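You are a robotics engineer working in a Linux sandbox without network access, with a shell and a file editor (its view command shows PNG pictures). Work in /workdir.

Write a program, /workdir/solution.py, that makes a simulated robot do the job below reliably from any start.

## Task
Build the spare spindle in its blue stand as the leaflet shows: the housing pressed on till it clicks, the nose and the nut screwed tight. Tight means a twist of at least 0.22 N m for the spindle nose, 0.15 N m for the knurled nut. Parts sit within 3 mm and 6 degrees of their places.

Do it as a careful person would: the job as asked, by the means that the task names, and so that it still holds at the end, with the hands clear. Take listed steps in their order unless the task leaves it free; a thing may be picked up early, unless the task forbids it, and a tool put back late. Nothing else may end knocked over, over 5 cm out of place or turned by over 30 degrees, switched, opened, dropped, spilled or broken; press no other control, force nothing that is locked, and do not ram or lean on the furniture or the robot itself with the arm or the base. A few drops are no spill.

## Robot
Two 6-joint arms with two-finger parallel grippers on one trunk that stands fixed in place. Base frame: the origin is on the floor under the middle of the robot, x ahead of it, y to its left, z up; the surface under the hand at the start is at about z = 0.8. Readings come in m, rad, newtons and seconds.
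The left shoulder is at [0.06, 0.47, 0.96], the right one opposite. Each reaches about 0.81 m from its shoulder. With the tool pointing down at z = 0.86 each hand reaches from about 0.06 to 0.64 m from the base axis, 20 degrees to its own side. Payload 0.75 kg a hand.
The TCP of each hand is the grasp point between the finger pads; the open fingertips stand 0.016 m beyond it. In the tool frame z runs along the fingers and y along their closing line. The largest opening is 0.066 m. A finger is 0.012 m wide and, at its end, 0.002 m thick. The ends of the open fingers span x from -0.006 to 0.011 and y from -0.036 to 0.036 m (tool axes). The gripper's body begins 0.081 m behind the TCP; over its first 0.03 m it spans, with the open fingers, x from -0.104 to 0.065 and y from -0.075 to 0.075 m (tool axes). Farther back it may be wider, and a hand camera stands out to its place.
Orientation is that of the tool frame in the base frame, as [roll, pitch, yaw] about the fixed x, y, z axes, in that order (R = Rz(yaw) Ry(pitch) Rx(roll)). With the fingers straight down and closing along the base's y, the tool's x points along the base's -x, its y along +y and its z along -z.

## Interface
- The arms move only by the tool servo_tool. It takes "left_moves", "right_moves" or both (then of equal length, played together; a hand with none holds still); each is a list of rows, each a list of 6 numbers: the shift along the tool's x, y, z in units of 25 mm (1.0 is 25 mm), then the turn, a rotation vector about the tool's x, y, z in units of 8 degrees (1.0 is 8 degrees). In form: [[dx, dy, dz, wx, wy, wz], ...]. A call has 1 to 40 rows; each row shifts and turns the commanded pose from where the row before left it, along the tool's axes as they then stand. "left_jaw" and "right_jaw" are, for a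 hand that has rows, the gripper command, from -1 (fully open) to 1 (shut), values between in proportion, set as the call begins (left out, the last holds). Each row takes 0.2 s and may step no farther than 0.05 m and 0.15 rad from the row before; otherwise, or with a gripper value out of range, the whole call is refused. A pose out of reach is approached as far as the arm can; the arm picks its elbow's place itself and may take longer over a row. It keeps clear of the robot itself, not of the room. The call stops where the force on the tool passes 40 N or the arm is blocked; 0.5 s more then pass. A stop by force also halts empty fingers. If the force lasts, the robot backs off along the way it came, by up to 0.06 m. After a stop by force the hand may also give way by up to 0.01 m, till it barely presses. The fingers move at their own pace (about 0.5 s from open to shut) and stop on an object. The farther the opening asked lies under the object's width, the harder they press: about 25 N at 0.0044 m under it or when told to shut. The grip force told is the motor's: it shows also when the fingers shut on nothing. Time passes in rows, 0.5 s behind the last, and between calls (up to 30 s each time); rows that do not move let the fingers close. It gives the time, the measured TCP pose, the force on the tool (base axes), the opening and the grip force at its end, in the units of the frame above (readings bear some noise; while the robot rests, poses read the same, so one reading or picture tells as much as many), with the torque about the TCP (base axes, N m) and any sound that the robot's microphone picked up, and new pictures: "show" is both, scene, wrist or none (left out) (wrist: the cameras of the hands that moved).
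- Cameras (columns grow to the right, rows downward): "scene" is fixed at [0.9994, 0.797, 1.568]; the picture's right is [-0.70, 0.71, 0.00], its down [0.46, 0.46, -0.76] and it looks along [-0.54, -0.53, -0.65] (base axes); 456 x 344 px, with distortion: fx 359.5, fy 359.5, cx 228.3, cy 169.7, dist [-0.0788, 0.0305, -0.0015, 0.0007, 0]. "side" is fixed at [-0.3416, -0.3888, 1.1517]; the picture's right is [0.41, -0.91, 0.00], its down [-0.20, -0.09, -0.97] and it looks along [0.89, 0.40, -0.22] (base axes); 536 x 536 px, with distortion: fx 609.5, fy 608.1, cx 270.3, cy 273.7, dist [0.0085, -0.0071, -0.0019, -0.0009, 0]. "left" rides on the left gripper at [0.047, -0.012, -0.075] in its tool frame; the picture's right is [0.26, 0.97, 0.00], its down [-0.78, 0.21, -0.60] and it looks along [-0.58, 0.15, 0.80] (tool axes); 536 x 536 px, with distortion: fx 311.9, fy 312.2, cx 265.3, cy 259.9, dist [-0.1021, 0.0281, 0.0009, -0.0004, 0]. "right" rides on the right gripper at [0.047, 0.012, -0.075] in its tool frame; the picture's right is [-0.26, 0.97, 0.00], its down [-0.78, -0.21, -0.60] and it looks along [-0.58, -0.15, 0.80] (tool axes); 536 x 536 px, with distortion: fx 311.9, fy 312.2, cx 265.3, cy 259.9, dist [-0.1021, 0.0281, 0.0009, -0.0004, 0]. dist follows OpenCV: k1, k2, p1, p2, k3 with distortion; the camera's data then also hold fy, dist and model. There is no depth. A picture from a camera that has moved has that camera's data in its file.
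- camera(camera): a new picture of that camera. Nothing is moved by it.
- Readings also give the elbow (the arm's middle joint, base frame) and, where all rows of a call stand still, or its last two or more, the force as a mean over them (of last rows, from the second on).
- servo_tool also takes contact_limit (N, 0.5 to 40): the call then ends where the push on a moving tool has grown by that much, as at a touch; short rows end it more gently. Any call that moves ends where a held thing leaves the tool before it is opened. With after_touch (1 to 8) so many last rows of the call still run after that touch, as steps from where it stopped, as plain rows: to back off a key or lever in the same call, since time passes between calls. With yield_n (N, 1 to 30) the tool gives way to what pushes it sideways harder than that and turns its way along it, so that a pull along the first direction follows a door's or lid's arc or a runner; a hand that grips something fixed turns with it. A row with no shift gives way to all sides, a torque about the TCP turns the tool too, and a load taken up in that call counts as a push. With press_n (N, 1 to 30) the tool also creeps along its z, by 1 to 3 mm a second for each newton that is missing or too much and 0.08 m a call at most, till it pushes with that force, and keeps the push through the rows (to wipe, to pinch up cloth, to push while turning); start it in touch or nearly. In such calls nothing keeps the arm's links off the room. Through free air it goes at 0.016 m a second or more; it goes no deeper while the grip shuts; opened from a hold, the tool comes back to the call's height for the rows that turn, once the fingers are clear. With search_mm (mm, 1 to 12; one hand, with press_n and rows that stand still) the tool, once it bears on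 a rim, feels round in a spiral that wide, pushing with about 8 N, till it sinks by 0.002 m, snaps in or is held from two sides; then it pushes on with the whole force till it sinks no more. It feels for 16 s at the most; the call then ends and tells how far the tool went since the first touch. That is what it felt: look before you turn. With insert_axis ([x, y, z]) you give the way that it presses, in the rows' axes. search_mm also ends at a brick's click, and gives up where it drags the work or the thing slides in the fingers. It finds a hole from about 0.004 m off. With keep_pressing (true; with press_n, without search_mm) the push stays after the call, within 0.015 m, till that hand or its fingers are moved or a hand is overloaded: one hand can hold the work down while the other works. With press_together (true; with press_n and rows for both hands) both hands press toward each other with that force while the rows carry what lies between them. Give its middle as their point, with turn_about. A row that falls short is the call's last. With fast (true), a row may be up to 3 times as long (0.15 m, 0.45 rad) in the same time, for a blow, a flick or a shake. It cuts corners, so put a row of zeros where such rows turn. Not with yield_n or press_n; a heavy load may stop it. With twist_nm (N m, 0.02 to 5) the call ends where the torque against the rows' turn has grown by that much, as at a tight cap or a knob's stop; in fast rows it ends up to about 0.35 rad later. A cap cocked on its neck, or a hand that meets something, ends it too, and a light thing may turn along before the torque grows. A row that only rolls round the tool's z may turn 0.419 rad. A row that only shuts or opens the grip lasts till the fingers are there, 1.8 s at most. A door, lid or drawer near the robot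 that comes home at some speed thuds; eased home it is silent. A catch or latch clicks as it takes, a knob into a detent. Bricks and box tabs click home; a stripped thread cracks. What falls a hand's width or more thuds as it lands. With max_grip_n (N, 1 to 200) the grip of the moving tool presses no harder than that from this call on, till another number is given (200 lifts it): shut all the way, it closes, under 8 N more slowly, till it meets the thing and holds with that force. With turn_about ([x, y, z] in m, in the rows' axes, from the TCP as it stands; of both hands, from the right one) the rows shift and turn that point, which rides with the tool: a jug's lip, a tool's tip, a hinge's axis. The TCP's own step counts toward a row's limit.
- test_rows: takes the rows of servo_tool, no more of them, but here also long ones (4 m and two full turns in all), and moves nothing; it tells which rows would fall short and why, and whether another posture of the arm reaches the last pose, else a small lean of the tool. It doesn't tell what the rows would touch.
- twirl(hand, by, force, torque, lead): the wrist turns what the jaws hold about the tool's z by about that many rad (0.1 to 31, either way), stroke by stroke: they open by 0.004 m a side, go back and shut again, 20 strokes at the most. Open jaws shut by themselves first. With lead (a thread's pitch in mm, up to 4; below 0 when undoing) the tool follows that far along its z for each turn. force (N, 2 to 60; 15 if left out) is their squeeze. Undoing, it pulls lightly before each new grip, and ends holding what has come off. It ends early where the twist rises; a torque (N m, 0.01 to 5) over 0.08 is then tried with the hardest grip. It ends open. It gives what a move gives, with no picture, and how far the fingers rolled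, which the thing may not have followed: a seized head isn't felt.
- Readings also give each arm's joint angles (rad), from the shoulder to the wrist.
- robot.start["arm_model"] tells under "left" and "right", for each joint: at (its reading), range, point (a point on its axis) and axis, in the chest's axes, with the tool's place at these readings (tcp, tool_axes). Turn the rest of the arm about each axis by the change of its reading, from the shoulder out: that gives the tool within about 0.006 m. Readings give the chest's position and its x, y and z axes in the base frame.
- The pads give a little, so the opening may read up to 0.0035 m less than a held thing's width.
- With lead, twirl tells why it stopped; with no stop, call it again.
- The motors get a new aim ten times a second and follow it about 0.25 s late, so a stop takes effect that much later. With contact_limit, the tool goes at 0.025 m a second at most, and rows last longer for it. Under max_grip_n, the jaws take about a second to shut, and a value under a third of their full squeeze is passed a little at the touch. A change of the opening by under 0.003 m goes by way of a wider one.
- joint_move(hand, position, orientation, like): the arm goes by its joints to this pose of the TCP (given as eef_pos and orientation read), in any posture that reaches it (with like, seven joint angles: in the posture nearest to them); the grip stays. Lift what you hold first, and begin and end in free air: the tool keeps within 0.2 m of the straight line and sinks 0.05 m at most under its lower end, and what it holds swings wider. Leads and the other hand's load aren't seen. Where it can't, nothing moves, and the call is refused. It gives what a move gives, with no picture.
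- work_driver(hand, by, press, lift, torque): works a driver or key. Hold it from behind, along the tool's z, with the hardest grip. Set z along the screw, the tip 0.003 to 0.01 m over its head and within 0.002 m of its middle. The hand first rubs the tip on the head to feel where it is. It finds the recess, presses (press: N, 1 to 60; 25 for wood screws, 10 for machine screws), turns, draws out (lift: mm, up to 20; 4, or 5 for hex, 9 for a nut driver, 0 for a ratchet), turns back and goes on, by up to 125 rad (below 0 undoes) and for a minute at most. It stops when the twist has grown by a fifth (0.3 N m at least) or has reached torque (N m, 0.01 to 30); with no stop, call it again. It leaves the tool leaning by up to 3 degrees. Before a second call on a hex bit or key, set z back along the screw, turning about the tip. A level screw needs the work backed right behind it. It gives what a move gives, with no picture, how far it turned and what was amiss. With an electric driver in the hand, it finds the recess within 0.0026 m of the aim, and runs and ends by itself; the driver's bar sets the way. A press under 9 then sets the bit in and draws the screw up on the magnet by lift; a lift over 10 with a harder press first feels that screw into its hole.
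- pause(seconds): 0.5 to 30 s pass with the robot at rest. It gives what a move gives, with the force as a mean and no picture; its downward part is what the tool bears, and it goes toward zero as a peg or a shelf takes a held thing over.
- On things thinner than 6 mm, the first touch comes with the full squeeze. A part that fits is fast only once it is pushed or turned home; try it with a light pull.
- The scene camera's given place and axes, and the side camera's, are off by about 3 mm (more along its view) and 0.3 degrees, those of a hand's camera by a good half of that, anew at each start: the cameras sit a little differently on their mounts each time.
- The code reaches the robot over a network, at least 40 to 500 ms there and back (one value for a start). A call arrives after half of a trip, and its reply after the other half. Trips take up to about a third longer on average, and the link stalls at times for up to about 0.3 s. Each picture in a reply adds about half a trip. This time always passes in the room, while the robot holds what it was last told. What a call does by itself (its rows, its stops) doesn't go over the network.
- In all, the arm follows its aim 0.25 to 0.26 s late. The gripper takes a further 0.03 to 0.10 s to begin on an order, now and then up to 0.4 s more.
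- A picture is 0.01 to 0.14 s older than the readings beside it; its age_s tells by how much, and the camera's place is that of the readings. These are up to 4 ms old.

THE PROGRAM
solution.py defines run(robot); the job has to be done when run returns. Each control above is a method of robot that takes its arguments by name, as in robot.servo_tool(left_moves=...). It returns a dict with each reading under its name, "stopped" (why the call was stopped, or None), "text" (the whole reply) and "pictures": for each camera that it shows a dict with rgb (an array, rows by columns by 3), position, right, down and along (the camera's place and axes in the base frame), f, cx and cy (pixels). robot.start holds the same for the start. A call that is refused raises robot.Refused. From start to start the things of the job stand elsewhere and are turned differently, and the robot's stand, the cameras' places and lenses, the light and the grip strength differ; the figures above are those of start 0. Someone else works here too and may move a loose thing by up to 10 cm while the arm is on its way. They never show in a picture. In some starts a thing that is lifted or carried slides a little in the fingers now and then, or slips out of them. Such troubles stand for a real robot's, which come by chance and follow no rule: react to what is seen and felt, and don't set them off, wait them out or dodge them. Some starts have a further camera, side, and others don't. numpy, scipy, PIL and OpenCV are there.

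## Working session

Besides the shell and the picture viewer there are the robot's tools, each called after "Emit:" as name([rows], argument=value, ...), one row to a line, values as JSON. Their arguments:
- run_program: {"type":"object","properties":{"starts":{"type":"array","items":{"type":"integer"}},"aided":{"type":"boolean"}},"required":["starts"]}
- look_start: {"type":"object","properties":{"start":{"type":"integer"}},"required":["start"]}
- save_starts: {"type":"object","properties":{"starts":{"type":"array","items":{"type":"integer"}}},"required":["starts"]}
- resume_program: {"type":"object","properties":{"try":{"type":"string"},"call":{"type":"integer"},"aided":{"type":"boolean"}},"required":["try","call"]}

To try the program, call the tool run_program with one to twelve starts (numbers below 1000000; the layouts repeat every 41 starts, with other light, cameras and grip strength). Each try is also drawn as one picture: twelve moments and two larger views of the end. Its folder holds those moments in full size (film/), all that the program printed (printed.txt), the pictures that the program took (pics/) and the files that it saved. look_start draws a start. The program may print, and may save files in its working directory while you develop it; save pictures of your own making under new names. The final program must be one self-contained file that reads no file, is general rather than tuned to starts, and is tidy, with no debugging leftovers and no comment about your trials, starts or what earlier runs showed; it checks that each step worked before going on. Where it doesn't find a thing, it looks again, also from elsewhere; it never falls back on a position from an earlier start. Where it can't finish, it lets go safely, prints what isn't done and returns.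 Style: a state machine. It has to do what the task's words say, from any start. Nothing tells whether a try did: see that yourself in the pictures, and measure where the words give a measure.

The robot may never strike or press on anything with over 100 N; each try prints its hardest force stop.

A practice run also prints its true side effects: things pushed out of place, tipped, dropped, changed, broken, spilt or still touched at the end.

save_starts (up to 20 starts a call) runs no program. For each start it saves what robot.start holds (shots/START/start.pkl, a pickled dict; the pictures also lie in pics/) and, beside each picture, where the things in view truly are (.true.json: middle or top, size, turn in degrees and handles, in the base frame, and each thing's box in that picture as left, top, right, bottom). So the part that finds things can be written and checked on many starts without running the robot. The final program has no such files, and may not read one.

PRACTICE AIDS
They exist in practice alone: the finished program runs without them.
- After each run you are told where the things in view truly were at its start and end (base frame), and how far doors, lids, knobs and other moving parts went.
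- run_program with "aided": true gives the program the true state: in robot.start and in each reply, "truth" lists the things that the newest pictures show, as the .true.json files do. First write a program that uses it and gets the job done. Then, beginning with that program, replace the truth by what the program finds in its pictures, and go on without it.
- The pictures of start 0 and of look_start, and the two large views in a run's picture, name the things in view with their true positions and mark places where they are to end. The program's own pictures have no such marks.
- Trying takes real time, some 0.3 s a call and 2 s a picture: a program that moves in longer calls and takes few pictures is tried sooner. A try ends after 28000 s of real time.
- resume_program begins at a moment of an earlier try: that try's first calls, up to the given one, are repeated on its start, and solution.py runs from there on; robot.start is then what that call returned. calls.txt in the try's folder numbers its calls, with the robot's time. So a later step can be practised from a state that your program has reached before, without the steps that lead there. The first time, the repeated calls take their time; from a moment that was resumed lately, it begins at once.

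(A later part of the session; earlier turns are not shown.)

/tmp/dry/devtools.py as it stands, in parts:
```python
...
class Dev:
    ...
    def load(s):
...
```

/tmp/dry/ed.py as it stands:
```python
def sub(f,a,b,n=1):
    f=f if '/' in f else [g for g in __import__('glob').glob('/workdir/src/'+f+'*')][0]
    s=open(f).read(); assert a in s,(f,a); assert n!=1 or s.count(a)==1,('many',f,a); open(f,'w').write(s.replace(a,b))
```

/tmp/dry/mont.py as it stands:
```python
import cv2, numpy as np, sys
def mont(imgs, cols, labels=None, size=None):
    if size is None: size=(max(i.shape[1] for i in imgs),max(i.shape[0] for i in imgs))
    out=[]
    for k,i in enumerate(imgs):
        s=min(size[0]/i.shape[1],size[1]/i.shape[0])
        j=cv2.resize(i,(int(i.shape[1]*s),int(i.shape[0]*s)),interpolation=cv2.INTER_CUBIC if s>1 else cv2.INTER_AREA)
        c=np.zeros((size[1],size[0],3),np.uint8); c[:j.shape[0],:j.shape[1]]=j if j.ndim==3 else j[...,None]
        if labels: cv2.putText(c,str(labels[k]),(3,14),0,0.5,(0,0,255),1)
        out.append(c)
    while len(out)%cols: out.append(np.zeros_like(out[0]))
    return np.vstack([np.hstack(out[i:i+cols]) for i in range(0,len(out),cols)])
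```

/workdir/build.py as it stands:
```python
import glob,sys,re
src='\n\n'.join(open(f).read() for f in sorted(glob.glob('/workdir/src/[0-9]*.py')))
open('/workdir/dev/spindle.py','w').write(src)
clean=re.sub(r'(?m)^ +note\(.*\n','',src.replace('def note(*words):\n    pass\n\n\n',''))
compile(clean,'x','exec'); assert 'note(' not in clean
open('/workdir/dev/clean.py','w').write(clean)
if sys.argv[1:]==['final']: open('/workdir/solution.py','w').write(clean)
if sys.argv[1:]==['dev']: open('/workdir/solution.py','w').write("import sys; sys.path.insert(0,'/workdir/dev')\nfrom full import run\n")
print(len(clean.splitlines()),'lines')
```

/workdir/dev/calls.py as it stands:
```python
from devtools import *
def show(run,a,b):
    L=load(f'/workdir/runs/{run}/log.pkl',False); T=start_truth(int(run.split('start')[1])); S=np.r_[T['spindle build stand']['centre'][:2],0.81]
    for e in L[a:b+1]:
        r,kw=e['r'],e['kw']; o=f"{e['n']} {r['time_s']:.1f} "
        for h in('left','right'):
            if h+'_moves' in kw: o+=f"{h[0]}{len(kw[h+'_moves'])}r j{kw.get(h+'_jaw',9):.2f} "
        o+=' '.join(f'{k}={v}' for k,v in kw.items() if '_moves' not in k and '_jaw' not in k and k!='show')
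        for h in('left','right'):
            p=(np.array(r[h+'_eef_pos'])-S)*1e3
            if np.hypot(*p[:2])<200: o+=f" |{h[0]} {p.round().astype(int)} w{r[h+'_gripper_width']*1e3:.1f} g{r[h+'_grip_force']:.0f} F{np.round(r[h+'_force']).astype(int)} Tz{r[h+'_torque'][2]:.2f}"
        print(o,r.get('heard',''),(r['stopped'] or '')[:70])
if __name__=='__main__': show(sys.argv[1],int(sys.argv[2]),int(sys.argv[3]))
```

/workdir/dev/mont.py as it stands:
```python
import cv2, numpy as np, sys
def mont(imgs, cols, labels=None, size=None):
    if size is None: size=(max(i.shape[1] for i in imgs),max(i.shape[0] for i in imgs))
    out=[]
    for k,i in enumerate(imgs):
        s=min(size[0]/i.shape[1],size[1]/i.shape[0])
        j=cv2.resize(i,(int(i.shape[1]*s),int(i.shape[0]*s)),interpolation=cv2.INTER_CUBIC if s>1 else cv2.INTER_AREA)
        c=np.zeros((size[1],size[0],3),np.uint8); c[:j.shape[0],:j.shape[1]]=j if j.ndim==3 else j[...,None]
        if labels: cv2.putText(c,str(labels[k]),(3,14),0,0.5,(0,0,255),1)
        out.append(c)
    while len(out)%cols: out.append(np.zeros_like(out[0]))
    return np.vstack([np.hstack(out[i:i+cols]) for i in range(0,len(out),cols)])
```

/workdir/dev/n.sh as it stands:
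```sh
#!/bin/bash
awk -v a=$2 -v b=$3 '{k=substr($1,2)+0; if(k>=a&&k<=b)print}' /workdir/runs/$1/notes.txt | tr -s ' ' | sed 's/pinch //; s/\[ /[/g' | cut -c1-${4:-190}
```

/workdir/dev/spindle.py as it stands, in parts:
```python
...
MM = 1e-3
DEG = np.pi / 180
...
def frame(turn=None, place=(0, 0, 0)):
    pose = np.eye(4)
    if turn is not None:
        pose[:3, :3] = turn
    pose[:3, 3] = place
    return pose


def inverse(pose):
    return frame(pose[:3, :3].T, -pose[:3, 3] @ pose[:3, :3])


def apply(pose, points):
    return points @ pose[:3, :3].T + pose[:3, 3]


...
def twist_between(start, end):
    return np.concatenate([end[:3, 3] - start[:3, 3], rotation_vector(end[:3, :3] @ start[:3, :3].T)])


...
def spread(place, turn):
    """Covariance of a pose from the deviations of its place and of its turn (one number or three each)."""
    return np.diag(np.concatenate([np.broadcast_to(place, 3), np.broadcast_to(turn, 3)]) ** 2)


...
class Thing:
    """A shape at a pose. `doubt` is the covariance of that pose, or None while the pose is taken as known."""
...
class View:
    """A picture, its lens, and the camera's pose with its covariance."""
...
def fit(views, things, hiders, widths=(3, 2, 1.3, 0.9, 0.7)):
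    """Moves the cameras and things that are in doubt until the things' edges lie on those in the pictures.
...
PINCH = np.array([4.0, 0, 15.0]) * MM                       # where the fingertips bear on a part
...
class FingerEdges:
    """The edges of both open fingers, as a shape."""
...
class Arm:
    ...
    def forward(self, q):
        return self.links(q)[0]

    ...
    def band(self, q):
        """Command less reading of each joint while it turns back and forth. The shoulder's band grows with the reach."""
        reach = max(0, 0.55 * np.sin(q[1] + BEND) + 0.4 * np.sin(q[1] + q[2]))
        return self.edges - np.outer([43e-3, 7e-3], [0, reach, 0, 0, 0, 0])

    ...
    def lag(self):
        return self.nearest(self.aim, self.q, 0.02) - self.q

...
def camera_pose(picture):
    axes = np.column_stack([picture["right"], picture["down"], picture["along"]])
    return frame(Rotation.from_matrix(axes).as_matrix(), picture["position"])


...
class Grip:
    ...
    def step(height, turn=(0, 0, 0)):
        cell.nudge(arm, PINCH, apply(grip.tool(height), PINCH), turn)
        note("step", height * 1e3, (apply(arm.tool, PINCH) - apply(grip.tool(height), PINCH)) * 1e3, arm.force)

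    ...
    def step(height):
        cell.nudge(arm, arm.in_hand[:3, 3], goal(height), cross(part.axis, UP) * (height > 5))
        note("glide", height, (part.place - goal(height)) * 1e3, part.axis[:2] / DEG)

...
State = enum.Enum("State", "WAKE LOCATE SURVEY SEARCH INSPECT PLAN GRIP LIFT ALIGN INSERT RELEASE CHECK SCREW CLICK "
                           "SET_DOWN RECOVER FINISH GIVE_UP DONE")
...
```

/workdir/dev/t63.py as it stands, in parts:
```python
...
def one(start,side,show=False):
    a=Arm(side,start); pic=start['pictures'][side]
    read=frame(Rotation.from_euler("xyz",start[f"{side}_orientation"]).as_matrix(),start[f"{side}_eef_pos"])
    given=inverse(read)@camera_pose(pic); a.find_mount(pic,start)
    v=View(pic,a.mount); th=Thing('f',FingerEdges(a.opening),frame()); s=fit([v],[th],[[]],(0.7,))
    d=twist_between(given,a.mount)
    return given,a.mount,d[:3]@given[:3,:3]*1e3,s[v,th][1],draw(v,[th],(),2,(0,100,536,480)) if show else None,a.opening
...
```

View /workdir/v/a.png

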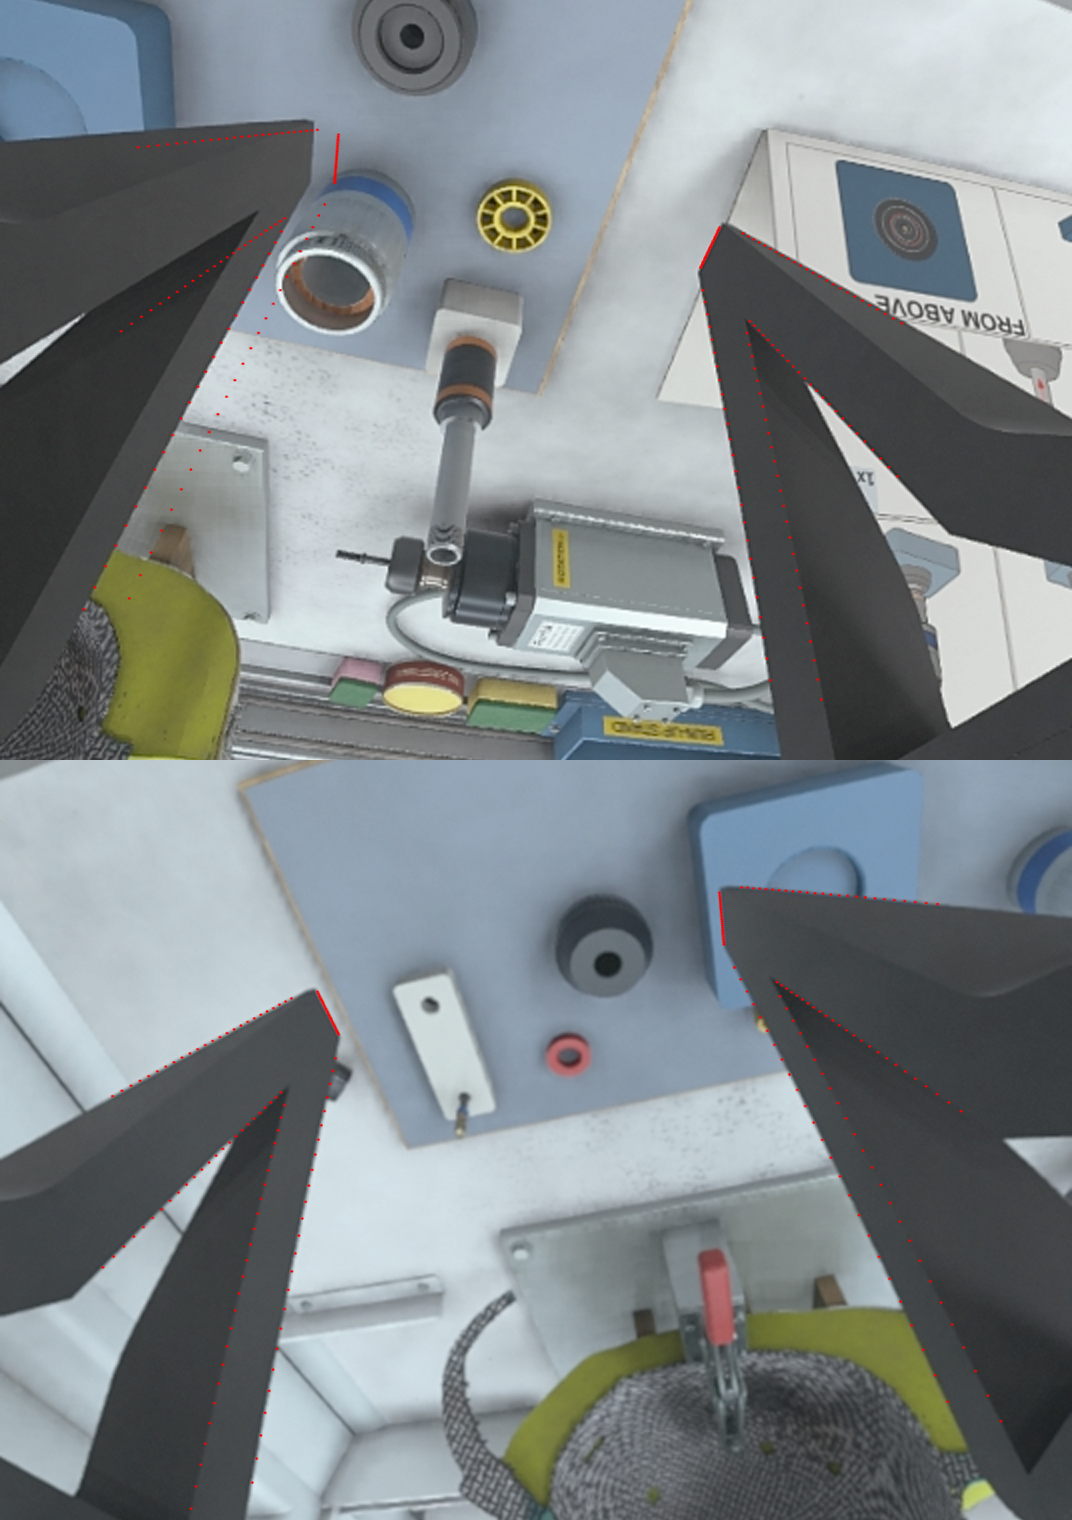

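```bash
cd /workdir/dev; cat ed.py; python - <<'E'
from ed import sub
sub('50','''        view = View(picture, inverse(read) @ camera_pose(picture), spread(1.5 * MM, 0.2 * DEG))
        fit([view], [Thing("fingers", FingerEdges(self.opening), frame())], [[]], (6, 4, 3, 2, 1.3, 0.9, 0.7))
        self.mount = view.pose
''','''        told, fingers = inverse(read) @ camera_pose(picture), Thing("fingers", FingerEdges(self.opening), frame())
        view, trials = View(picture, told), []
        for shift in itertools.product((-2 * MM, 0, 2 * MM), (-2 * MM, 2 * MM), (-4 * MM, 0, 4 * MM)):
            view.pose, view.doubt = told @ frame(None, shift), spread(2 * MM, 0.2 * DEG)
            trials.append((fit([view], [fingers], [[]], (6, 4, 3, 2, 1.3, 0.9, 0.7))[view, fingers][1], view.pose))
        self.mount = max(trials, key=lambda trial: trial[0])[1]
''')
E
cd ..; python build.py dev; cd dev; cat > t64.py <<'E'
from t63 import *
D=[];S=[]
t=time.time()
for run in sorted(glob.glob('/workdir/runs/04[08]_*'))+sorted(glob.glob('/workdir/runs/039_*')):
    with open(run+'/log.pkl','rb') as f: e=pickle.load(f)
    st=e['r']
    for p in st['pictures'].values(): p['rgb']=cv2.imdecode(p['rgb'],1)
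    for side in('left','right'):
        g,m,d,sh,im,op=one(st,side); D.append(d); S.append(sh)
        if run.endswith('95'): print(side,d,sh,m[:3,3]*1e3)
for k in sorted(glob.glob('/workdir/shots/*/start.pkl')):
    st=pickle.load(open(k,'rb'))
    for side in('left','right'): r=one(st,side); D.append(r[2]); S.append(r[3])
D=np.array(D); print(len(D),D.mean(0),D.std(0),np.sort(S)[:8],np.abs(D).max(0),(time.time()-t)/len(D))
E
python t64.py
```

```text
def sub(f,a,b,n=1):
    f=f if '/' in f else [g for g in __import__('glob').glob('/workdir/src/'+f+'*')][0]
    s=open(f).read(); assert a in s,(f,a); assert n!=1 or s.count(a)==1,('many',f,a); open(f,'w').write(s.replace(a,b))
2208 lines
left [3.29 1.37 1.58] 0.8497666605565353 [ 46.14  -9.7  -75.11]
right [ 2.56 -0.24  2.22] 0.8355211310685261 [ 45.64  14.1  -74.43]
122 [0.12 0.28 0.3 ] [1.13 1.17 2.14] [0.79 0.79 0.79 0.8  0.8  0.81 0.81 0.81] [3.29 3.19 6.2 ] 0.4575808654065992
```

```bash
cd /workdir; dev/n.sh 048_start42 504 660 175 | grep -v regrip; cd dev; python calls.py 048_start42 544 584 | cut -c1-220
```

```text
[504] #102 find_on_spindle<check [0.7 -0.1 178.2] tilt [-1. 0.2] stand:141/0.75 nut:131/0.73 stand:7/0.67 nut:96/0.71 l:0.70,0.1mm r:0.68,0.2mm
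[504] == SCREW knurled nut t=1022 real=1224 cpu=116
[504] screwing left 38.0 14.222445556934849 -120.77755444306514 [0.11 0.98 0.17]
[508] #103 look_at_spindle<take<screw housing:5/0.17 r:0.64,1.0mm
[510] #104 look_at_spindle<take<screw housing:8/0.20 r:0.64,0.2mm
[511] hold right open 48.4 [-0.8 -4.3 162.6] F [-2.5 -2.9 1.5]
[512] hold right open 48.4 [2.3 1. 163.5] F [-0.3 -1.1 -2.5]
[514] hold right open 18.1 [-1.4 0.6 165.3] F [1.1 0.1 1.3]
[515] hold right open 17.8 [-1.2 0.9 163.7] F [-4. -3. 5.3]
[517] hold right open 14.1 [-0.1 0.3 163.8] F [-0.7 -0.9 -1.2]
[519] #105 look_at_spindle<reach<screw stand:9/0.58 housing:5/0.39 l:0.66,1.3mm
[521] #106 look_at_spindle<reach<screw stand:6/0.61 l:0.63,0.4mm
[522] there left open 41.7 [0.9 0.3 186.9] F [-0.9 1.6 1.2]
[526] turn left open 23.8 [1.1 1.6 185.2] F [-6. 2.3 0.4] -118 0.24 False 0.0141 [-0.7 1.2 164. ] True
[530] turn left open 23.1 [1.5 2.1 187.7] F [-5. 3. 4.3] -118 0.24 False 0.0141 [-0.6 1.1 163.9] True
[534] turn left open 22.9 [0.4 1.1 183.7] F [-6.1 3.7 0.3] -119 0.24 False 0.0141 [-1.1 1.6 163.9] True
[538] turn left open 23.7 [0.2 1.3 185.6] F [-6.1 3.9 0.7] -119 0.24 False 0.0141 [-1.2 1.6 163.9] True
[542] turn left open 24.1 [1.4 0.7 187.8] F [-6.5 4.5 2.1] -119 0.24 False 0.0141 [-0.3 0.6 163.9] True
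[546] turn left open 23.1 [0.5 2.5 186.5] F [-5.8 2.7 1.8] -118 0.24 False 0.0141 [-1.6 1.3 164.1] True
[550] turn left open 23.1 [0.2 1.1 185.2] F [-5.4 2.9 1.5] -119 0.24 False 0.0141 [-1.4 1.2 164. ] False
[554] turn left open 24.1 [-1.2 1.6 186.7] F [-5.5 3.9 2.9] -119 0.24 False 0.0141 [-2.2 2.1 164.1] False
[558] turn left open 23.9 [-0.2 2.8 186. ] F [-7.4 4. 3. ] -119 0.24 False 0.0141 [-1.6 1.9 164.5] False
[562] turn left open 23.2 [0.5 0.8 183.7] F [-7.2 4.9 -0.3] -119 0.24 False 0.0141 [-0.7 1.2 164.7] False
[566] turn left open 23.3 [2.3 3. 186.5] F [-5.7 4. 2.7] -119 0.24 False 0.0142 [-0.1 0.9 164.7] False
[570] turn left open 22.9 [3.4 4. 184.2] F [-6.3 4.5 0.7] -119 0.24 False 0.0142 [-0.4 1. 165.1] False
[574] turn left open 23.3 [2.1 3.2 186.2] F [-8.1 6.7 2.4] -119 0.24 False 0.0142 [-0.6 1. 165.3] False
[578] turn left open 24.2 [2.4 4.6 184.9] F [-6.7 6.9 2. ] -119 0.222 False 0.0132 [0.2 0.4 165.8] False
[581] PRINT SCREW: a hand lost its grip while the knurled nut was turned
[581] == RECOVER knurled nut t=1229 real=1753 cpu=130
[587] == CHECK knurled nut t=1241 real=1772 cpu=130
[591] #107 find_on_spindle<check [0. 0.8 174.4] tilt [-0.7 -0.3] stand:36/0.70 nut:112/0.73 stand:47/0.74 nut:101/0.71 l:0.72,0.8mm r:0.70,1.1mm
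[591] == SCREW knurled nut t=1265 real=1787 cpu=132
[591] screwing left 38.0 14.224275917123993 -120.775724082876 [0.11 0.98 0.17]
[595] #108 look_at_spindle<take<screw housing:12/0.14 r:0.59,1.3mm
[597] #109 look_at_spindle<take<screw housing:13/0.14 r:0.57,0.2mm
[598] hold right open 48.1 [1.6 -1.3 161.3] F [-0.5 -0.1 -2.4]
[599] hold right open 48.1 [0.1 0.3 168. ] F [3.2 1.5 -3. ]
[601] hold right open 22.9 [-1. 0.3 168.3] F [-2. -1.7 5.1]
[602] hold right open 22.8 [0. 0.2 168.2] F [-2.5 -1.1 8.2]
[604] hold right open 22.8 [0. 0.4 168.1] F [1. 0.1 0.2]
[604] PRINT SCREW: the right hand did not get hold of the rotor
[604] == RECOVER knurled nut t=1298 real=1817 cpu=136
[607] == CHECK knurled nut t=1304 real=1822 cpu=136
[611] #110 find_on_spindle<check [0.5 0.7 174.4] tilt [-0.8 0. ] stand:30/0.71 nut:108/0.74 stand:50/0.74 nut:108/0.71 l:0.73,0.4mm r:0.70,1.1mm
[611] == SCREW knurled nut t=1324 real=1835 cpu=138
[611] screwing left 38.0 14.252839434939627 -120.74716056506038 [0.11 0.98 0.17]
[615] #111 look_at_spindle<take<screw housing:11/0.09 r:0.59,1.2mm
[617] #112 look_at_spindle<take<screw housing:13/0.24 r:0.54,0.6mm
[618] hold right open 48.6 [0.6 -2.8 163.9] F [-0.2 -2. -3.9]
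[619] hold right open 48.6 [0.7 1.3 166. ] F [-0.4 -1. -2.2]
[621] hold right open 18.8 [0.3 -0.4 163.6] F [-3.3 -1.6 1.9]
[622] hold right open 18.8 [0.8 -0.5 163.3] F [-0.3 -0.9 4.7]
[624] hold right open 13.8 [0.9 -0.4 163.4] F [-2.9 -2.7 -1.8]
[626] #113 look_at_spindle<reach<screw stand:12/0.55 housing:8/0.48 l:0.60,1.5mm
[628] #114 look_at_spindle<reach<screw stand:5/0.69 l:0.57,0.7mm
[629] there left open 41.3 [-0.4 0.3 187.3] F [-2.8 4.3 -1.1]
[633] turn left open 22.9 [4.2 2.7 185.7] F [-6.7 4.5 2.3] -121 0.24 False 0.0139 [3.2 0. 164. ] False
[637] turn left open 24.0 [3.3 2.9 187.8] F [-5.8 4.3 6.5] -120 0.222 False 0.0139 [2.9 0.2 163.9] False
[641] turn left open 23.3 [0. -0.5 185. ] F [-2.5 3.2 -0.2] -21 0.204 True 0.0139 [3.5 0. 164.4] False
[647] PRINT The knurled nut took a twist of 0.20 N m
[647] == CHECK knurled nut t=1429 real=2038 cpu=150
[648] #115 find_on_spindle<check [0.9 0.2 174.2] tilt [-1.2 0.2] stand:30/0.68 nut:152/0.72 nut:135/0.72 l:0.64,0.5mm r:0.67,0.3mm
[648] == CLICK knurled nut t=1429 real=2040 cpu=150
[649] PRINT CLICK: the right arm has no clear way
[649] == RECOVER knurled nut t=1437 real=2047 cpu=154
[652] == CHECK knurled nut t=1446 real=2051 cpu=154
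[656] #116 find_on_spindle<check [0.7 0.5 174.2] tilt [-0.6 -0.2] stand:39/0.68 nut:110/0.74 stand:74/0.75 nut:109/0.71 l:0.72,0.7mm r:0.71,1.0mm
[656] == CLICK knurled nut t=1463 real=2061 cpu=156
[657] PRINT CLICK: the right arm has no clear way
[657] == RECOVER knurled nut t=1470 real=2070 cpu=162
[657] == CHECK knurled nut t=1470 real=2070 cpu=162
[660] #117 find_on_spindle<check [0.6 0.4 174.3] tilt [-0.9 -0.4] stand:46/0.72 nut:110/0.74 stand:52/0.75 nut:109/0.70 l:0.73,0.4mm r:0.68,0.3mm
[660] == CLICK knurled nut t=1480 real=2076 cpu=162
544 1119.5 l8r j-0.25 fast=True |l [ -2   1 202] w41.1 g0 F[-2  7 -2] Tz-0.09 |r [-10  -8 168] w14.1 g33 F[ 0  0 -1] Tz0.02  
545 1120.7 l2r j1.00 max_grip_n=200 |l [ -2   1 202] w23.4 g33 F[ 0 -2  5] Tz0.04 |r [-10  -8 168] w14.1 g33 F[ 0  0 -3] Tz0.00  
546 1125.2 l18r j1.00 twist_nm=0.24 |l [  4  11 192] w23.1 g33 F[-6  3  2] Tz0.07 |r [-11  -8 168] w14.1 g33 F[ 1  1 -4] Tz0.00  
547 1126.5 l1r j-0.25  |l [  6  14 178] w41.0 g0 F[ 8 -7  1] Tz-0.08 |r [-11  -8 168] w14.1 g33 F[ 0  0 -3] Tz-0.01  
548 1128.8 l8r j-0.25 fast=True |l [ -1   3 202] w41.0 g0 F[-3  8 -2] Tz-0.07 |r [-11  -8 168] w14.1 g33 F[ 0  0 -1] Tz0.00  
549 1130.0 l2r j1.00 max_grip_n=200 |l [ -2   3 201] w23.8 g33 F[0 3 0] Tz0.02 |r [-11  -8 168] w14.1 g33 F[ 0  0 -2] Tz-0.02  
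550 1134.5 l18r j1.00 twist_nm=0.24 |l [  4   9 190] w23.1 g32 F[-5  3  2] Tz0.09 |r [-11  -8 168] w14.1 g33 F[ 2  1 -3] Tz-0.02 pop 
551 1135.8 l1r j-0.25  |l [  4  11 178] w41.5 g0 F[ 8 -6  3] Tz-0.08 |r [-11  -8 168] w14.1 g33 F[-1  0 -3] Tz-0.01  
552 1138.1 l8r j-0.25 fast=True |l [ -1   3 204] w41.5 g0 F[-3  7 -2] Tz-0.03 |r [-11  -8 168] w14.1 g33 F[-1  0 -2] Tz-0.03  
553 1139.4 l2r j1.00 max_grip_n=200 |l [ -1   3 202] w24.1 g33 F[-1  6  0] Tz-0.14 |r [-11  -8 168] w14.1 g32 F[ 0 -1 -2] Tz-0.02  
554 1143.8 l18r j1.00 twist_nm=0.24 |l [  2  10 192] w24.1 g33 F[-6  4  3] Tz0.05 |r [-12  -7 168] w14.1 g33 F[ 1  1 -2] Tz0.02  
555 1145.1 l1r j-0.25  |l [  3  11 179] w41.3 g0 F[ 7 -8  2] Tz-0.08 |r [-12  -7 168] w14.1 g34 F[ 0  1 -2] Tz0.00  
556 1147.5 l8r j-0.25 fast=True |l [ -3   1 204] w41.3 g0 F[-3  8 -3] Tz-0.04 |r [-11  -7 168] w14.1 g34 F[ 1  0 -1] Tz-0.01  
557 1148.7 l2r j1.00 max_grip_n=200 |l [ -3   2 202] w23.9 g33 F[-3  9  0] Tz-0.10 |r [-11  -7 169] w14.1 g33 F[ 0 -1 -2] Tz0.03  
558 1154.2 l18r j1.00 twist_nm=0.24 |l [  3  11 191] w23.9 g33 F[-7  4  3] Tz0.07 |r [-11  -7 168] w14.1 g33 F[ 2  1 -2] Tz0.01  
559 1155.5 l1r j-0.25  |l [  5  15 178] w41.1 g0 F[ 8 -7  2] Tz-0.05 |r [-11  -7 169] w14.1 g33 F[-1  0 -1] Tz0.02  
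560 1157.9 l8r j-0.25 fast=True |l [ -2   4 199] w41.1 g0 F[-4  8 -2] Tz-0.06 |r [-11  -7 169] w14.1 g33 F[-1  0  0] Tz0.01  
561 1159.1 l2r j1.00 max_grip_n=200 |l [ -2   4 199] w23.2 g33 F[-1  3  0] Tz-0.03 |r [-12  -7 168] w14.1 g33 F[ 1  0 -3] Tz0.01  
562 1163.7 l18r j1.00 twist_nm=0.24 |l [  4   9 189] w23.2 g33 F[-7  5  0] Tz0.11 |r [-10  -8 169] w14.1 g33 F[ 2  2 -3] Tz0.00  
563 1165.0 l1r j-0.25  |l [  6  10 177] w40.9 g0 F[ 8 -7  2] Tz-0.06 |r [-10  -8 169] w14.1 g33 F[ 0 -1 -2] Tz-0.02  
564 1167.3 l8r j-0.25 fast=True |l [ -2   2 204] w40.9 g0 F[-4  8 -2] Tz0.00 |r [-10  -8 169] w14.1 g33 F[ 0  0 -2] Tz-0.02  
565 1168.5 l2r j1.00 max_grip_n=200 |l [ -2   3 203] w23.6 g33 F[-3  9  0] Tz-0.13 |r [-10  -8 169] w14.1 g33 F[ 0  0 -1] Tz0.00  
566 1173.8 l18r j1.00 twist_nm=0.24 |l [  6  11 192] w23.3 g33 F[-6  4  3] Tz0.26 |r [-10  -8 169] w14.2 g33 F[ 1  1 -3] Tz-0.20  
567 1174.6 l1r j-0.25  |l [  6  14 179] w41.1 g0 F[ 7 -7  3] Tz-0.12 |r [-10  -8 169] w14.1 g33 F[ 0  0 -2] Tz-0.02  
568 1177.0 l8r j-0.25 fast=True |l [ -1   3 201] w41.1 g0 F[-3  8 -2] Tz-0.03 |r [-10  -8 169] w14.1 g32 F[ 0  0 -1] Tz-0.05  
569 1178.2 l2r j1.00 max_grip_n=200 |l [ -2   3 200] w24.1 g33 F[-3  9  0] Tz-0.10 |r [-10  -8 168] w14.1 g33 F[ 0 -2 -4] Tz-0.03  
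570 1185.8 l18r j1.00 twist_nm=0.24 |l [  7  12 189] w22.9 g33 F[-6  4  1] Tz0.25 |r [-10  -8 169] w14.2 g33 F[ 1  1 -2] Tz-0.16  
571 1187.1 l1r j-0.25  |l [  8  15 177] w40.9 g0 F[ 7 -7  1] Tz-0.04 |r [-10  -8 169] w14.1 g33 F[ 0  0 -2] Tz-0.04  
572 1189.4 l8r j-0.25 fast=True |l [ -2   2 204] w40.9 g0 F[-3  9 -2] Tz-0.05 |r [-10  -8 169] w14.1 g33 F[-1  1 -2] Tz-0.06  
573 1191.0 l2r j1.00 max_grip_n=200 |l [ -2   2 203] w23.9 g33 F[-2  8  0] Tz-0.16 |r [-11  -7 169] w14.1 g34 F[ 0  0 -2] Tz0.04  
574 1205.7 l36r j1.00 twist_nm=0.24 |l [  6  11 191] w23.3 g33 F[-8  7  2] Tz0.21 |r [-10  -8 169] w14.2 g33 F[ 0  0 -2] Tz-0.12  
575 1206.5 l1r j-0.25  |l [  8  14 178] w41.1 g0 F[ 8 -6  2] Tz-0.10 |r [-10  -8 169] w14.1 g33 F[ 0 -1 -1] Tz-0.06  
576 1208.8 l8r j-0.25 fast=True |l [  0   3 202] w41.1 g0 F[-3  8 -2] Tz-0.05 |r [-10  -8 169] w14.1 g33 F[ 0  0 -2] Tz-0.01  
577 1210.0 l2r j1.00 max_grip_n=200 |l [ -1   3 200] w24.2 g33 F[-4 10 -1] Tz-0.04 |r [-11  -8 169] w14.1 g33 F[ 0  0 -1] Tz-0.01  
578 1224.5 l36r j1.00 twist_nm=0.222 |l [  6  13 190] w24.2 g33 F[-7  7  2] Tz0.14 |r [ -9  -8 170] w13.2 g33 F[ 0 -3 -1] Tz0.00  
579 1225.6 l1r j-0.25  |l [  7  14 187] w40.9 g0 F[-5  4 -2] Tz0.09 |r [ -9  -8 170] w0.0 g26 F[-1 -1  0] Tz-0.02  stopped in row 1 (right hand): the held thing left the tool; the comma
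580 1228.0 l8r j-0.25 fast=True |l [ -4   1 199] w40.9 g0 F[-3  9 -2] Tz-0.06 |r [ -8 -10 170] w0.0 g26 F[1 0 1] Tz-0.01  
581 1229.2 l2r j1.00 max_grip_n=200 |l [ -4   1 199] w23.0 g33 F[-1  3  2] Tz-0.02 |r [ -5 -11 170] w0.0 g26 F[ 2 -2  0] Tz-0.01  
582 1230.0 l1r j1.00  |l [ -4   1 199] w23.0 g33 F[ 0 -3  2] Tz-0.09 |r [ -5 -11 170] w0.0 g26 F[ 2 -1  0] Tz-0.01  
583 1231.4 l3r j-0.12 max_grip_n=200 |l [ -4   1 195] w36.8 g0 F[ 3 -8  2] Tz0.08 |r [ -6 -10 170] w0.0 g26 F[ 1 -1  1] Tz-0.06  
584 1234.9 l14r j-0.12  |l [-32  -5 228] w36.8 g0 F[-3  8 -3] Tz-0.11 |r [ -6 -10 170] w0.0 g26 F[1 0 0] Tz-0.05  
```

```bash
cd /workdir/dev; cat > replay.py <<'E'
from devtools import *
import glob
class Replay:
    class Refused(Exception): pass
    def __init__(s,L,n,hook=None): s.L={e['n']:e for e in L}; s.n=n; s.hook=hook; s.last=s.L[n]['r']; s.start=L[0]['r']
    def servo_tool(s,**kw):
        s.n+=1; e=s.L[s.n]
        dev=max([np.abs(np.array(kw[k])-np.array(e['kw'][k])).max() if k in e['kw'] and len(kw[k])==len(e['kw'][k]) else 99 for k in kw if '_moves' in k])
        if s.hook: s.hook(s.n,kw,dev)
        s.last=e['r']; return e['r']
def open_ck(run,n,state,hook=None):
    j,name,n0=pickle.load(open(sorted(glob.glob(f'/workdir/runs/{run}/ck/{n}_*_{state}.pkl'))[0],'rb'))
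    j.cell.robot=Replay(load(f'/workdir/runs/{run}/log.pkl'),n,hook)
    return j
E
cat > t65.py <<'E'
from replay import *
def hook(n,kw,dev):
    a=j.cell.arms[0]
    if 543<=n<=556: print(n-1,'dev',round(dev,3),'q',a.q,'lag',a.lag()*1e3,'\n      low',a.band(a.q)[0]*1e3,'high',a.band(a.q)[1]*1e3,'pinch',apply(a.tool,PINCH)*1e3,'aim-tool',twist_between(a.forward(a.q),a.aim)*[1e3,1e3,1e3,57,57,57])
    if n>556: raise SystemExit
j=open_ck('048_start42',504,'SCREW',hook); j.step(State.SCREW)
E
python t65.py
```

```text
542 dev 0.0 q [-0.76  0.77  0.68 -0.57  1.57  1.25] lag [ -2.1  -45.26  -0.51   3.36  -2.9    1.04] 
      low [ -5.97 -68.37 -12.22   0.32  -9.85  -0.28] high [  1.77 -22.16  11.21   6.41   4.05   2.36] pinch [  1.42   0.66 187.78] aim-tool [-1.92  0.96 25.7  -1.78 -2.14 -0.05]
543 dev 0.0 q [-0.76  0.77  0.71 -0.56  1.55  1.25] lag [-4549.73  -859.5    614.8     -6.92   935.61 -6534.56] 
      low [ -5.97 -68.43 -12.22   0.32  -9.85  -0.28] high [  1.77 -22.17  11.21   6.41   4.05   2.36] pinch [  3.18   2.38 176.63] aim-tool [-10.46  -8.59  37.76  -7.13  -8.56 134.69]
544 dev 0.0 q [-1.19  0.85  0.55  0.71  1.66 -1.42] lag [ -4.72 -42.37  24.43   6.88 -12.58  -4.41] 
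      low [ -4.85 -81.86  20.77   0.62 -20.9   -4.1 ] high [  2.56 -40.36  37.08   6.84 -10.92  -0.31] pinch [  0.51  -2.04 186.4 ] aim-tool [-2.16  1.31 17.76 -1.44 -1.07 -0.47]
545 dev 0.0 q [-1.19  0.85  0.55  0.71  1.66 -1.42] lag [-1708.19 -6254.79  2768.62 -4465.71 -2698.14  3924.51] 
      low [ -4.85 -81.9   20.77   0.62 -20.9   -4.1 ] high [  2.56 -40.37  37.08   6.84 -10.92  -0.31] pinch [  0.63  -1.34 186.76] aim-tool [   7.99   12.1     0.45    5.65    8.12 -136.32]
546 dev 0.0 q [-0.76  0.75  0.72 -0.56  1.54  1.25] lag [ -1.14 -60.45  28.92   3.73 -15.91  -2.2 ] 
      low [ -4.85 -80.72  20.77   0.62 -20.9   -4.1 ] high [  2.56 -40.18  37.08   6.84 -10.92  -0.31] pinch [  0.53   2.52 186.52] aim-tool [-2.89  2.81 24.96 -1.62 -1.9   0.54]
547 dev 0.0 q [-0.76  0.74  0.77 -0.55  1.51  1.24] lag [  205.42 -2099.78  1120.62 -5427.81  3706.17  2874.1 ] 
      low [ -4.85 -80.72  20.77   0.62 -20.9   -4.1 ] high [  2.56 -40.18  37.08   6.84 -10.92  -0.31] pinch [  2.3    5.96 172.7 ] aim-tool [ -9.2  -10.35  42.02  -7.03  -9.57 132.78]
548 dev 0.0 q [-1.18  0.82  0.6   0.71  1.63 -1.42] lag [ -6.09 -32.93   5.76   8.64  -1.65  -1.24] 
      low [ -6.   -76.81   6.89   1.78 -14.9   -1.53] high [  1.75 -33.48  27.36   8.5   -2.35   1.49] pinch [  0.97   0.36 186.56] aim-tool [-2.6   0.75 18.02 -1.36 -1.08 -0.28]
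549 dev 0.0 q [-1.19  0.83  0.59  0.71  1.64 -1.43] lag [  391.27  -314.85   486.38 -1036.06  -393.08  2600.25] 
      low [ -6.   -76.91   6.89   1.78 -14.9   -1.53] high [  1.75 -33.5   27.36   8.5   -2.35   1.49] pinch [  0.41   0.65 185.5 ] aim-tool [   8.04    9.7     1.84    5.56    8.   -136.37]
550 dev 0.0 q [-0.76  0.76  0.7  -0.56  1.55  1.25] lag [ -2.12 -54.74  17.12   5.14  -8.62  -0.02] 
      low [ -6.   -76.11   6.89   1.78 -14.9   -1.53] high [  1.75 -33.37  27.36   8.5   -2.35   1.49] pinch [  0.21   1.06 185.19] aim-tool [-2.8   2.24 25.3  -1.58 -2.03  0.18]
551 dev 0.0 q [-0.76  0.76  0.73 -0.55  1.54  1.24] lag [-5269.56 -3773.17  1573.89   136.78  7203.12 -5096.32] 
      low [ -6.   -76.21   6.89   1.78 -14.9   -1.53] high [  1.75 -33.38  27.36   8.5   -2.35   1.49] pinch [  0.88   2.54 172.47] aim-tool [ -8.34  -7.26  42.65  -7.26 -10.01 133.64]
552 dev 0.0 q [-1.18  0.83  0.58  0.71  1.64 -1.41] lag [ -7.25 -37.09  18.89   8.31  -7.13 -11.46] 
      low [ -7.15 -79.16  17.69   1.66 -17.91 -10.71] high [  0.94 -36.73  34.92   8.33  -6.65  -5.46] pinch [  1.49  -0.11 188.6 ] aim-tool [-3.34  0.84 16.45 -1.47 -1.1  -0.1 ]
553 dev 0.0 q [-1.19  0.84  0.58  0.71  1.65 -1.42] lag [ 385.43 -445.51  603.83 -609.2  -479.44 2186.01] 
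      low [ -7.15 -79.22  17.69   1.66 -17.91 -10.71] high [  0.94 -36.74  34.92   8.33  -6.65  -5.46] pinch [  1.15   0.61 186.71] aim-tool [   6.57    9.95   -0.84    5.49    8.81 -135.99]
554 dev 0.0 q [-0.76  0.76  0.7  -0.56  1.56  1.24] lag [ -3.1  -57.45  26.31   5.   -12.28  -8.09] 
      low [ -7.15 -78.32  17.69   1.66 -17.91 -10.71] high [  0.94 -36.59  34.92   8.33  -6.65  -5.46] pinch [ -1.18   1.58 186.69] aim-tool [-3.75  2.36 23.91 -1.34 -1.66  0.61]
555 dev 0.0 q [-0.77  0.76  0.73 -0.55  1.54  1.22] lag [ -2193.96  -3234.74   2557.8    7690.75   5921.5  -11277.04] 
      low [ -7.15 -78.42  17.69   1.66 -17.91 -10.71] high [  0.94 -36.61  34.92   8.33  -6.65  -5.46] pinch [ -0.97   3.39 173.83] aim-tool [ -7.34  -8.05  39.82  -6.93 -10.62 133.52]
```

```bash
cd /workdir; for r in 045 046 047; do echo "== $r"; grep -vE "#|hold|regrip" runs/${r}_start85/notes.txt | tr -s ' ' | cut -c1-150 | tail -22; done; cd dev; python - <<'E'
from devtools import *
import glob
for run in sorted(glob.glob('/workdir/runs/04[08]_*'))+sorted(glob.glob('/workdir/runs/039_*')):
    L=load(run+'/log.pkl',False)
    print(run.split('start')[1],[round(float(np.percentile([e['r'][h+'_grip_force'] for e in L if h+'_grip_force' in e['r']],99))) for h in('left','right')],end='; ')
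E
```

```text
== 045
[687] PROBE 0.22 None -88 21.3
[687] turn left open 24.1 pinch [ 1.8 0.4 188.2] F [-7.6 2.8 1.1] -88 0.282 0.14 0.0142 [ 1.2 0.7 165. ] True rotor y157 z29 ring y45 z145 d nut y108 
[691] PROBE 0.26 None -87 20.1
[691] turn left open 23.5 pinch [ 1.7 0.8 188. ] F [-8.1 3.1 1.8] -87 0.275 0.124 0.0142 [ 1.1 0.6 165. ] True rotor y69 z29 ring y45 z145 d nut y20 z
[695] PROBE 0.3 None -88 21.1
[695] turn left open 23.5 pinch [ 2.6 -0.1 187.7] F [-8.9 4. 1.5] -88 0.23 0.087 0.0142 [ 1.4 -0.1 165. ] True rotor y-30 z29 ring y44 z145 d nut y-80
[699] PROBE 0.36 None -88 20.4
[699] turn left open 24.3 pinch [ 1.9 0.8 188.6] F [-7.2 4.1 1.9] -88 0.118 0.046 0.0142 [ 1.1 0.7 165. ] True rotor y-126 z29 ring y45 z145 d nut y-1
[704] PROBE 0.1 stopped in row 3 (left hand): the torque grew by the amount asked; the commanded pose is now the measured one -7 33.3
[704] turn left open 23.1 pinch [ 0.1 1.3 186. ] F [-2.8 4.9 -2.5] -7 0.029 -0.07 0.0142 [ 1.2 0.8 165.1] True rotor y-136 z29 ring y45 z145 d nut y17
[708] PROBE 0.14 stopped in row 4 (left hand): the torque grew by the amount asked; the commanded pose is now the measured one -9 32.8
[708] turn left open 23.0 pinch [ -0.7 1.3 181.4] F [-2.9 4.9 -3.7] -9 0.056 -0.079 0.0141 [ 0.9 0.9 165.1] True rotor y-138 z29 ring y45 z145 d nut y
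[712] PROBE 0.18 stopped in row 4 (left hand): the torque grew by the amount asked; the commanded pose is now the measured one -10 33.4
[712] turn left open 23.9 pinch [ -1.3 1.8 180.9] F [-2.2 2.8 -4.7] -10 0.007 -0.032 0.0142 [ 0.9 0.8 165. ] True rotor y-156 z29 ring y45 z145 d nut 
[716] PROBE 0.22 None -88 33.3
[716] turn left open 22.8 pinch [ 2.4 0.1 181.4] F [-5.4 3.4 1.7] -88 0.348 0.161 0.0141 [ 1.7 0.2 165.1] False rotor y111 z29 ring y44 z145 d nut y57
[720] PROBE 0.26 None -88 32.5
[720] turn left open 23.6 pinch [ 1.8 0.3 182.7] F [-7.2 3.7 2.5] -88 0.193 0.163 0.0141 [ 1.3 0.7 165.4] False rotor y16 z29 ring y42 z145 d nut y-39
[724] PROBE 0.3 None -88 32.8
[724] turn left open 22.9 pinch [ 1.7 -0.3 181.9] F [-4.4 2.5 2.1] -88 0.239 0.234 0.014 [ 1. 0.9 165.5] False rotor y-67 z29 ring y40 z145 d nut y-12
[728] PROBE 0.36 None -88 32.9
[728] turn left open 23.9 pinch [ 2. -0.2 181.9] F [-6. 3.2 1.3] -88 0.139 0.185 0.0139 [ 1.3 0.5 165.5] False rotor y-162 z29 ring y40 z145 d nut y14
== 046
[586] screwing left 46.0 10.090199464086291 -87.4098005359137 [-0.02 0.98 0.17]
[604] there left open 41.7 pinch [ 1.4 -0.9 186.7] F [-4.2 4.1 -1. ]
[608] off left open 41.7 pinch [ -1. -5.1 185.5] F [-3.4 5.5 -1.1]
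[609] off left open 41.7 pinch [ 3.3 1.9 196.2] F [-3.6 4.6 -2.6]
[612] turn left open 23.4 pinch [ 0.5 3.5 182.4] F [-7.4 2.2 -1. ] -87 0.08 False 0.0142 [ 0.6 2.5 164.4] True rotor y-153 z29 ring y51 z145 d nut y90
[614] off left open 40.8 pinch [ -0.2 -0.2 196. ] F [-4.3 6.8 -2. ]
[615] off left open 40.8 pinch [ 1.8 2.3 180.3] F [ 3.3 -5.5 0.2]
[618] turn left open 6.8 pinch [ 0.8 -1.1 205.2] F [-4.5 0.7 10.6] -85 0.08 False 0.0142 [ 0.8 2.6 164.1] True rotor y-153 z29 ring y51 z145 d nut y85
[618] Traceback (most recent call last):
 File "/workdir/dev/full.py", line 48, in run
 if 'exp' in cfg: exec(open(cfg['exp']).read(),{**vars(spindle),'job':job,'cell':job.cell,'d':d}); state=State[cfg.get('then','DONE')]
 ~~~~^^^^^^^^^^^^^^^^^^^^^^^^^^^^^^^^^^^^^^^^^^^^^^^^^^^^^^^^^^^^^^^^^^^^^^^^^^^
 File "<string>", line 3, in <module>
 File "/workdir/dev/spindle.py", line 1938, in run_down
 return any(self.stroke(round(span / STROKE_STEP), 0.08) for _ in range(int(1.4 * self.thread.length / span) + 1))
 File "/workdir/dev/spindle.py", line 1938, in <genexpr>
 return any(self.stroke(round(span / STROKE_STEP), 0.08) for _ in range(int(1.4 * self.thread.length / span) + 1))
 ~~~~~~~~~~~^^^^^^^^^^^^^^^^^^^^^^^^^^^^^^^^^
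 File "/workdir/dev/spindle.py", line 1932, in stroke
 raise Trouble(f"a hand lost its grip while the {self.part.name} was turned")
spindle.Trouble: a hand lost its grip while the knurled nut was turned

== 047
[654] turn left open 23.4 pinch [ 1.8 0.7 188.1] F [-7. 2.4 2.1] -87 0.195 False 0.0144 [ 1.5 1.3 164.4] True rotor y-153 z29 ring y44 z145 d nut y91 
[658] turn left open 23.4 pinch [ 1.6 1.4 188.1] F [-7. 2.3 2.3] -87 0.195 False 0.0144 [ 1.6 1.2 164.4] True rotor y-154 z29 ring y44 z145 d nut y-11
[662] turn left open 24.2 pinch [ 1.8 1.5 187.2] F [-6.4 1.6 1.8] -87 0.195 False 0.0144 [ 1.5 1.4 164.4] True rotor y-154 z29 ring y44 z145 d nut y-1
[666] turn left open 23.4 pinch [ 2.4 1. 188.2] F [-7. 2.6 3. ] -87 0.195 False 0.0144 [ 2. 1. 164.4] True rotor y-154 z29 ring y44 z145 d nut y160 z1
[670] turn left open 23.4 pinch [ 1.3 1.1 188.5] F [-7.1 2. 2.6] -87 0.195 False 0.0145 [ 1.2 1.8 164.6] True rotor y117 z29 ring y43 z145 d nut y61 z
[674] turn left open 24.3 pinch [ 0.8 1.7 188.9] F [-7. 1.7 3.6] -86 0.195 False 0.0144 [ 0.6 2.2 164.8] True rotor y25 z29 ring y41 z145 d nut y-34 z
[678] turn left open 22.9 pinch [ 1.5 2.4 186.2] F [-9. 3. 2.3] -87 0.18 False 0.0144 [ 1.4 1.7 165. ] True rotor y-61 z29 ring y39 z145 d nut y-122 z
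[682] turn left open 23.7 pinch [ 1.1 1.4 187.8] F [-7.4 2.5 2.1] -87 0.165 False 0.0145 [ 1. 1.9 165.2] True rotor y-156 z29 ring y38 z145 d nut y140
[686] turn left open 23.2 pinch [ 0. 1.3 186.9] F [ 0.2 0.9 -4.5] -8 0.15 True 0.0143 [ 0.9 2. 165.4] True rotor y-161 z29 ring y39 z145 d nut y136 z1
[686] turn 0.15
[686] == SCREW knurled nut t=1497 real=775 cpu=14
[690] turn left open 22.9 pinch [ 1.4 4.5 182. ] F [-7.7 2.1 4.4] -87 0.19 False 0.0145 [ 1.5 1.5 164.9] True rotor y121 z29 ring y38 z145 d nut y57 z
[694] turn left open 23.8 pinch [ -2.5 4.1 187.1] F [-2.8 4.1 -3.5] -18 0.17 True 0.0145 [ -2.2 4.7 165.4] False rotor y95 z29 ring y37 z146 d nut y31
[698] turn left open 22.9 pinch [ -3.6 4.4 181.9] F [-2. 5.1 -4.6] -5 0.19 True 0.0142 [ -3.4 5.9 165.4] False rotor y98 z29 ring y37 z145 d nut y34 z
[702] fast 0.2 False
[702] turn left open 23.1 pinch [ 0.3 -1. 184.2] F [-7.5 2.4 -1.2] rotor y14 z29 ring y37 z146 d nut y-51 z174
[706] fast 0.17 False
[706] turn left open 23.7 pinch [ 1.3 -0.4 187.6] F [-6. 3.7 -0.1] rotor y-85 z29 ring y36 z146 d nut y-150 z174
[710] fast 0.15 False
[710] turn left open 23.1 pinch [ 0.8 0.7 188.4] F [-7.3 3.6 -1.3] rotor y-165 z29 ring y36 z146 d nut y130 z174
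[714] fast 0.135 False
[714] turn left open 23.7 pinch [ 1.8 -0.7 188.1] F [-6.7 1.7 0.5] rotor y96 z29 ring y35 z146 d nut y31 z174
82 [33, 34]; 85 [34, 34]; 86 [0, 33]; 92 [22, 23]; 127 [33, 34]; 42 [33, 34]; 63 [25, 24]; 95 [23, 23]; 45 [0, 0]; 51 [0, 0]; 54 [0, 0]; 58 [0, 0]; 59 [0, 0]; 61 [0, 0]; 65 [0, 0]; 69 [0, 0]; 72 [0, 0]; 75 [0, 0]; 76 [0, 0]; 79 [0, 0]; 
```

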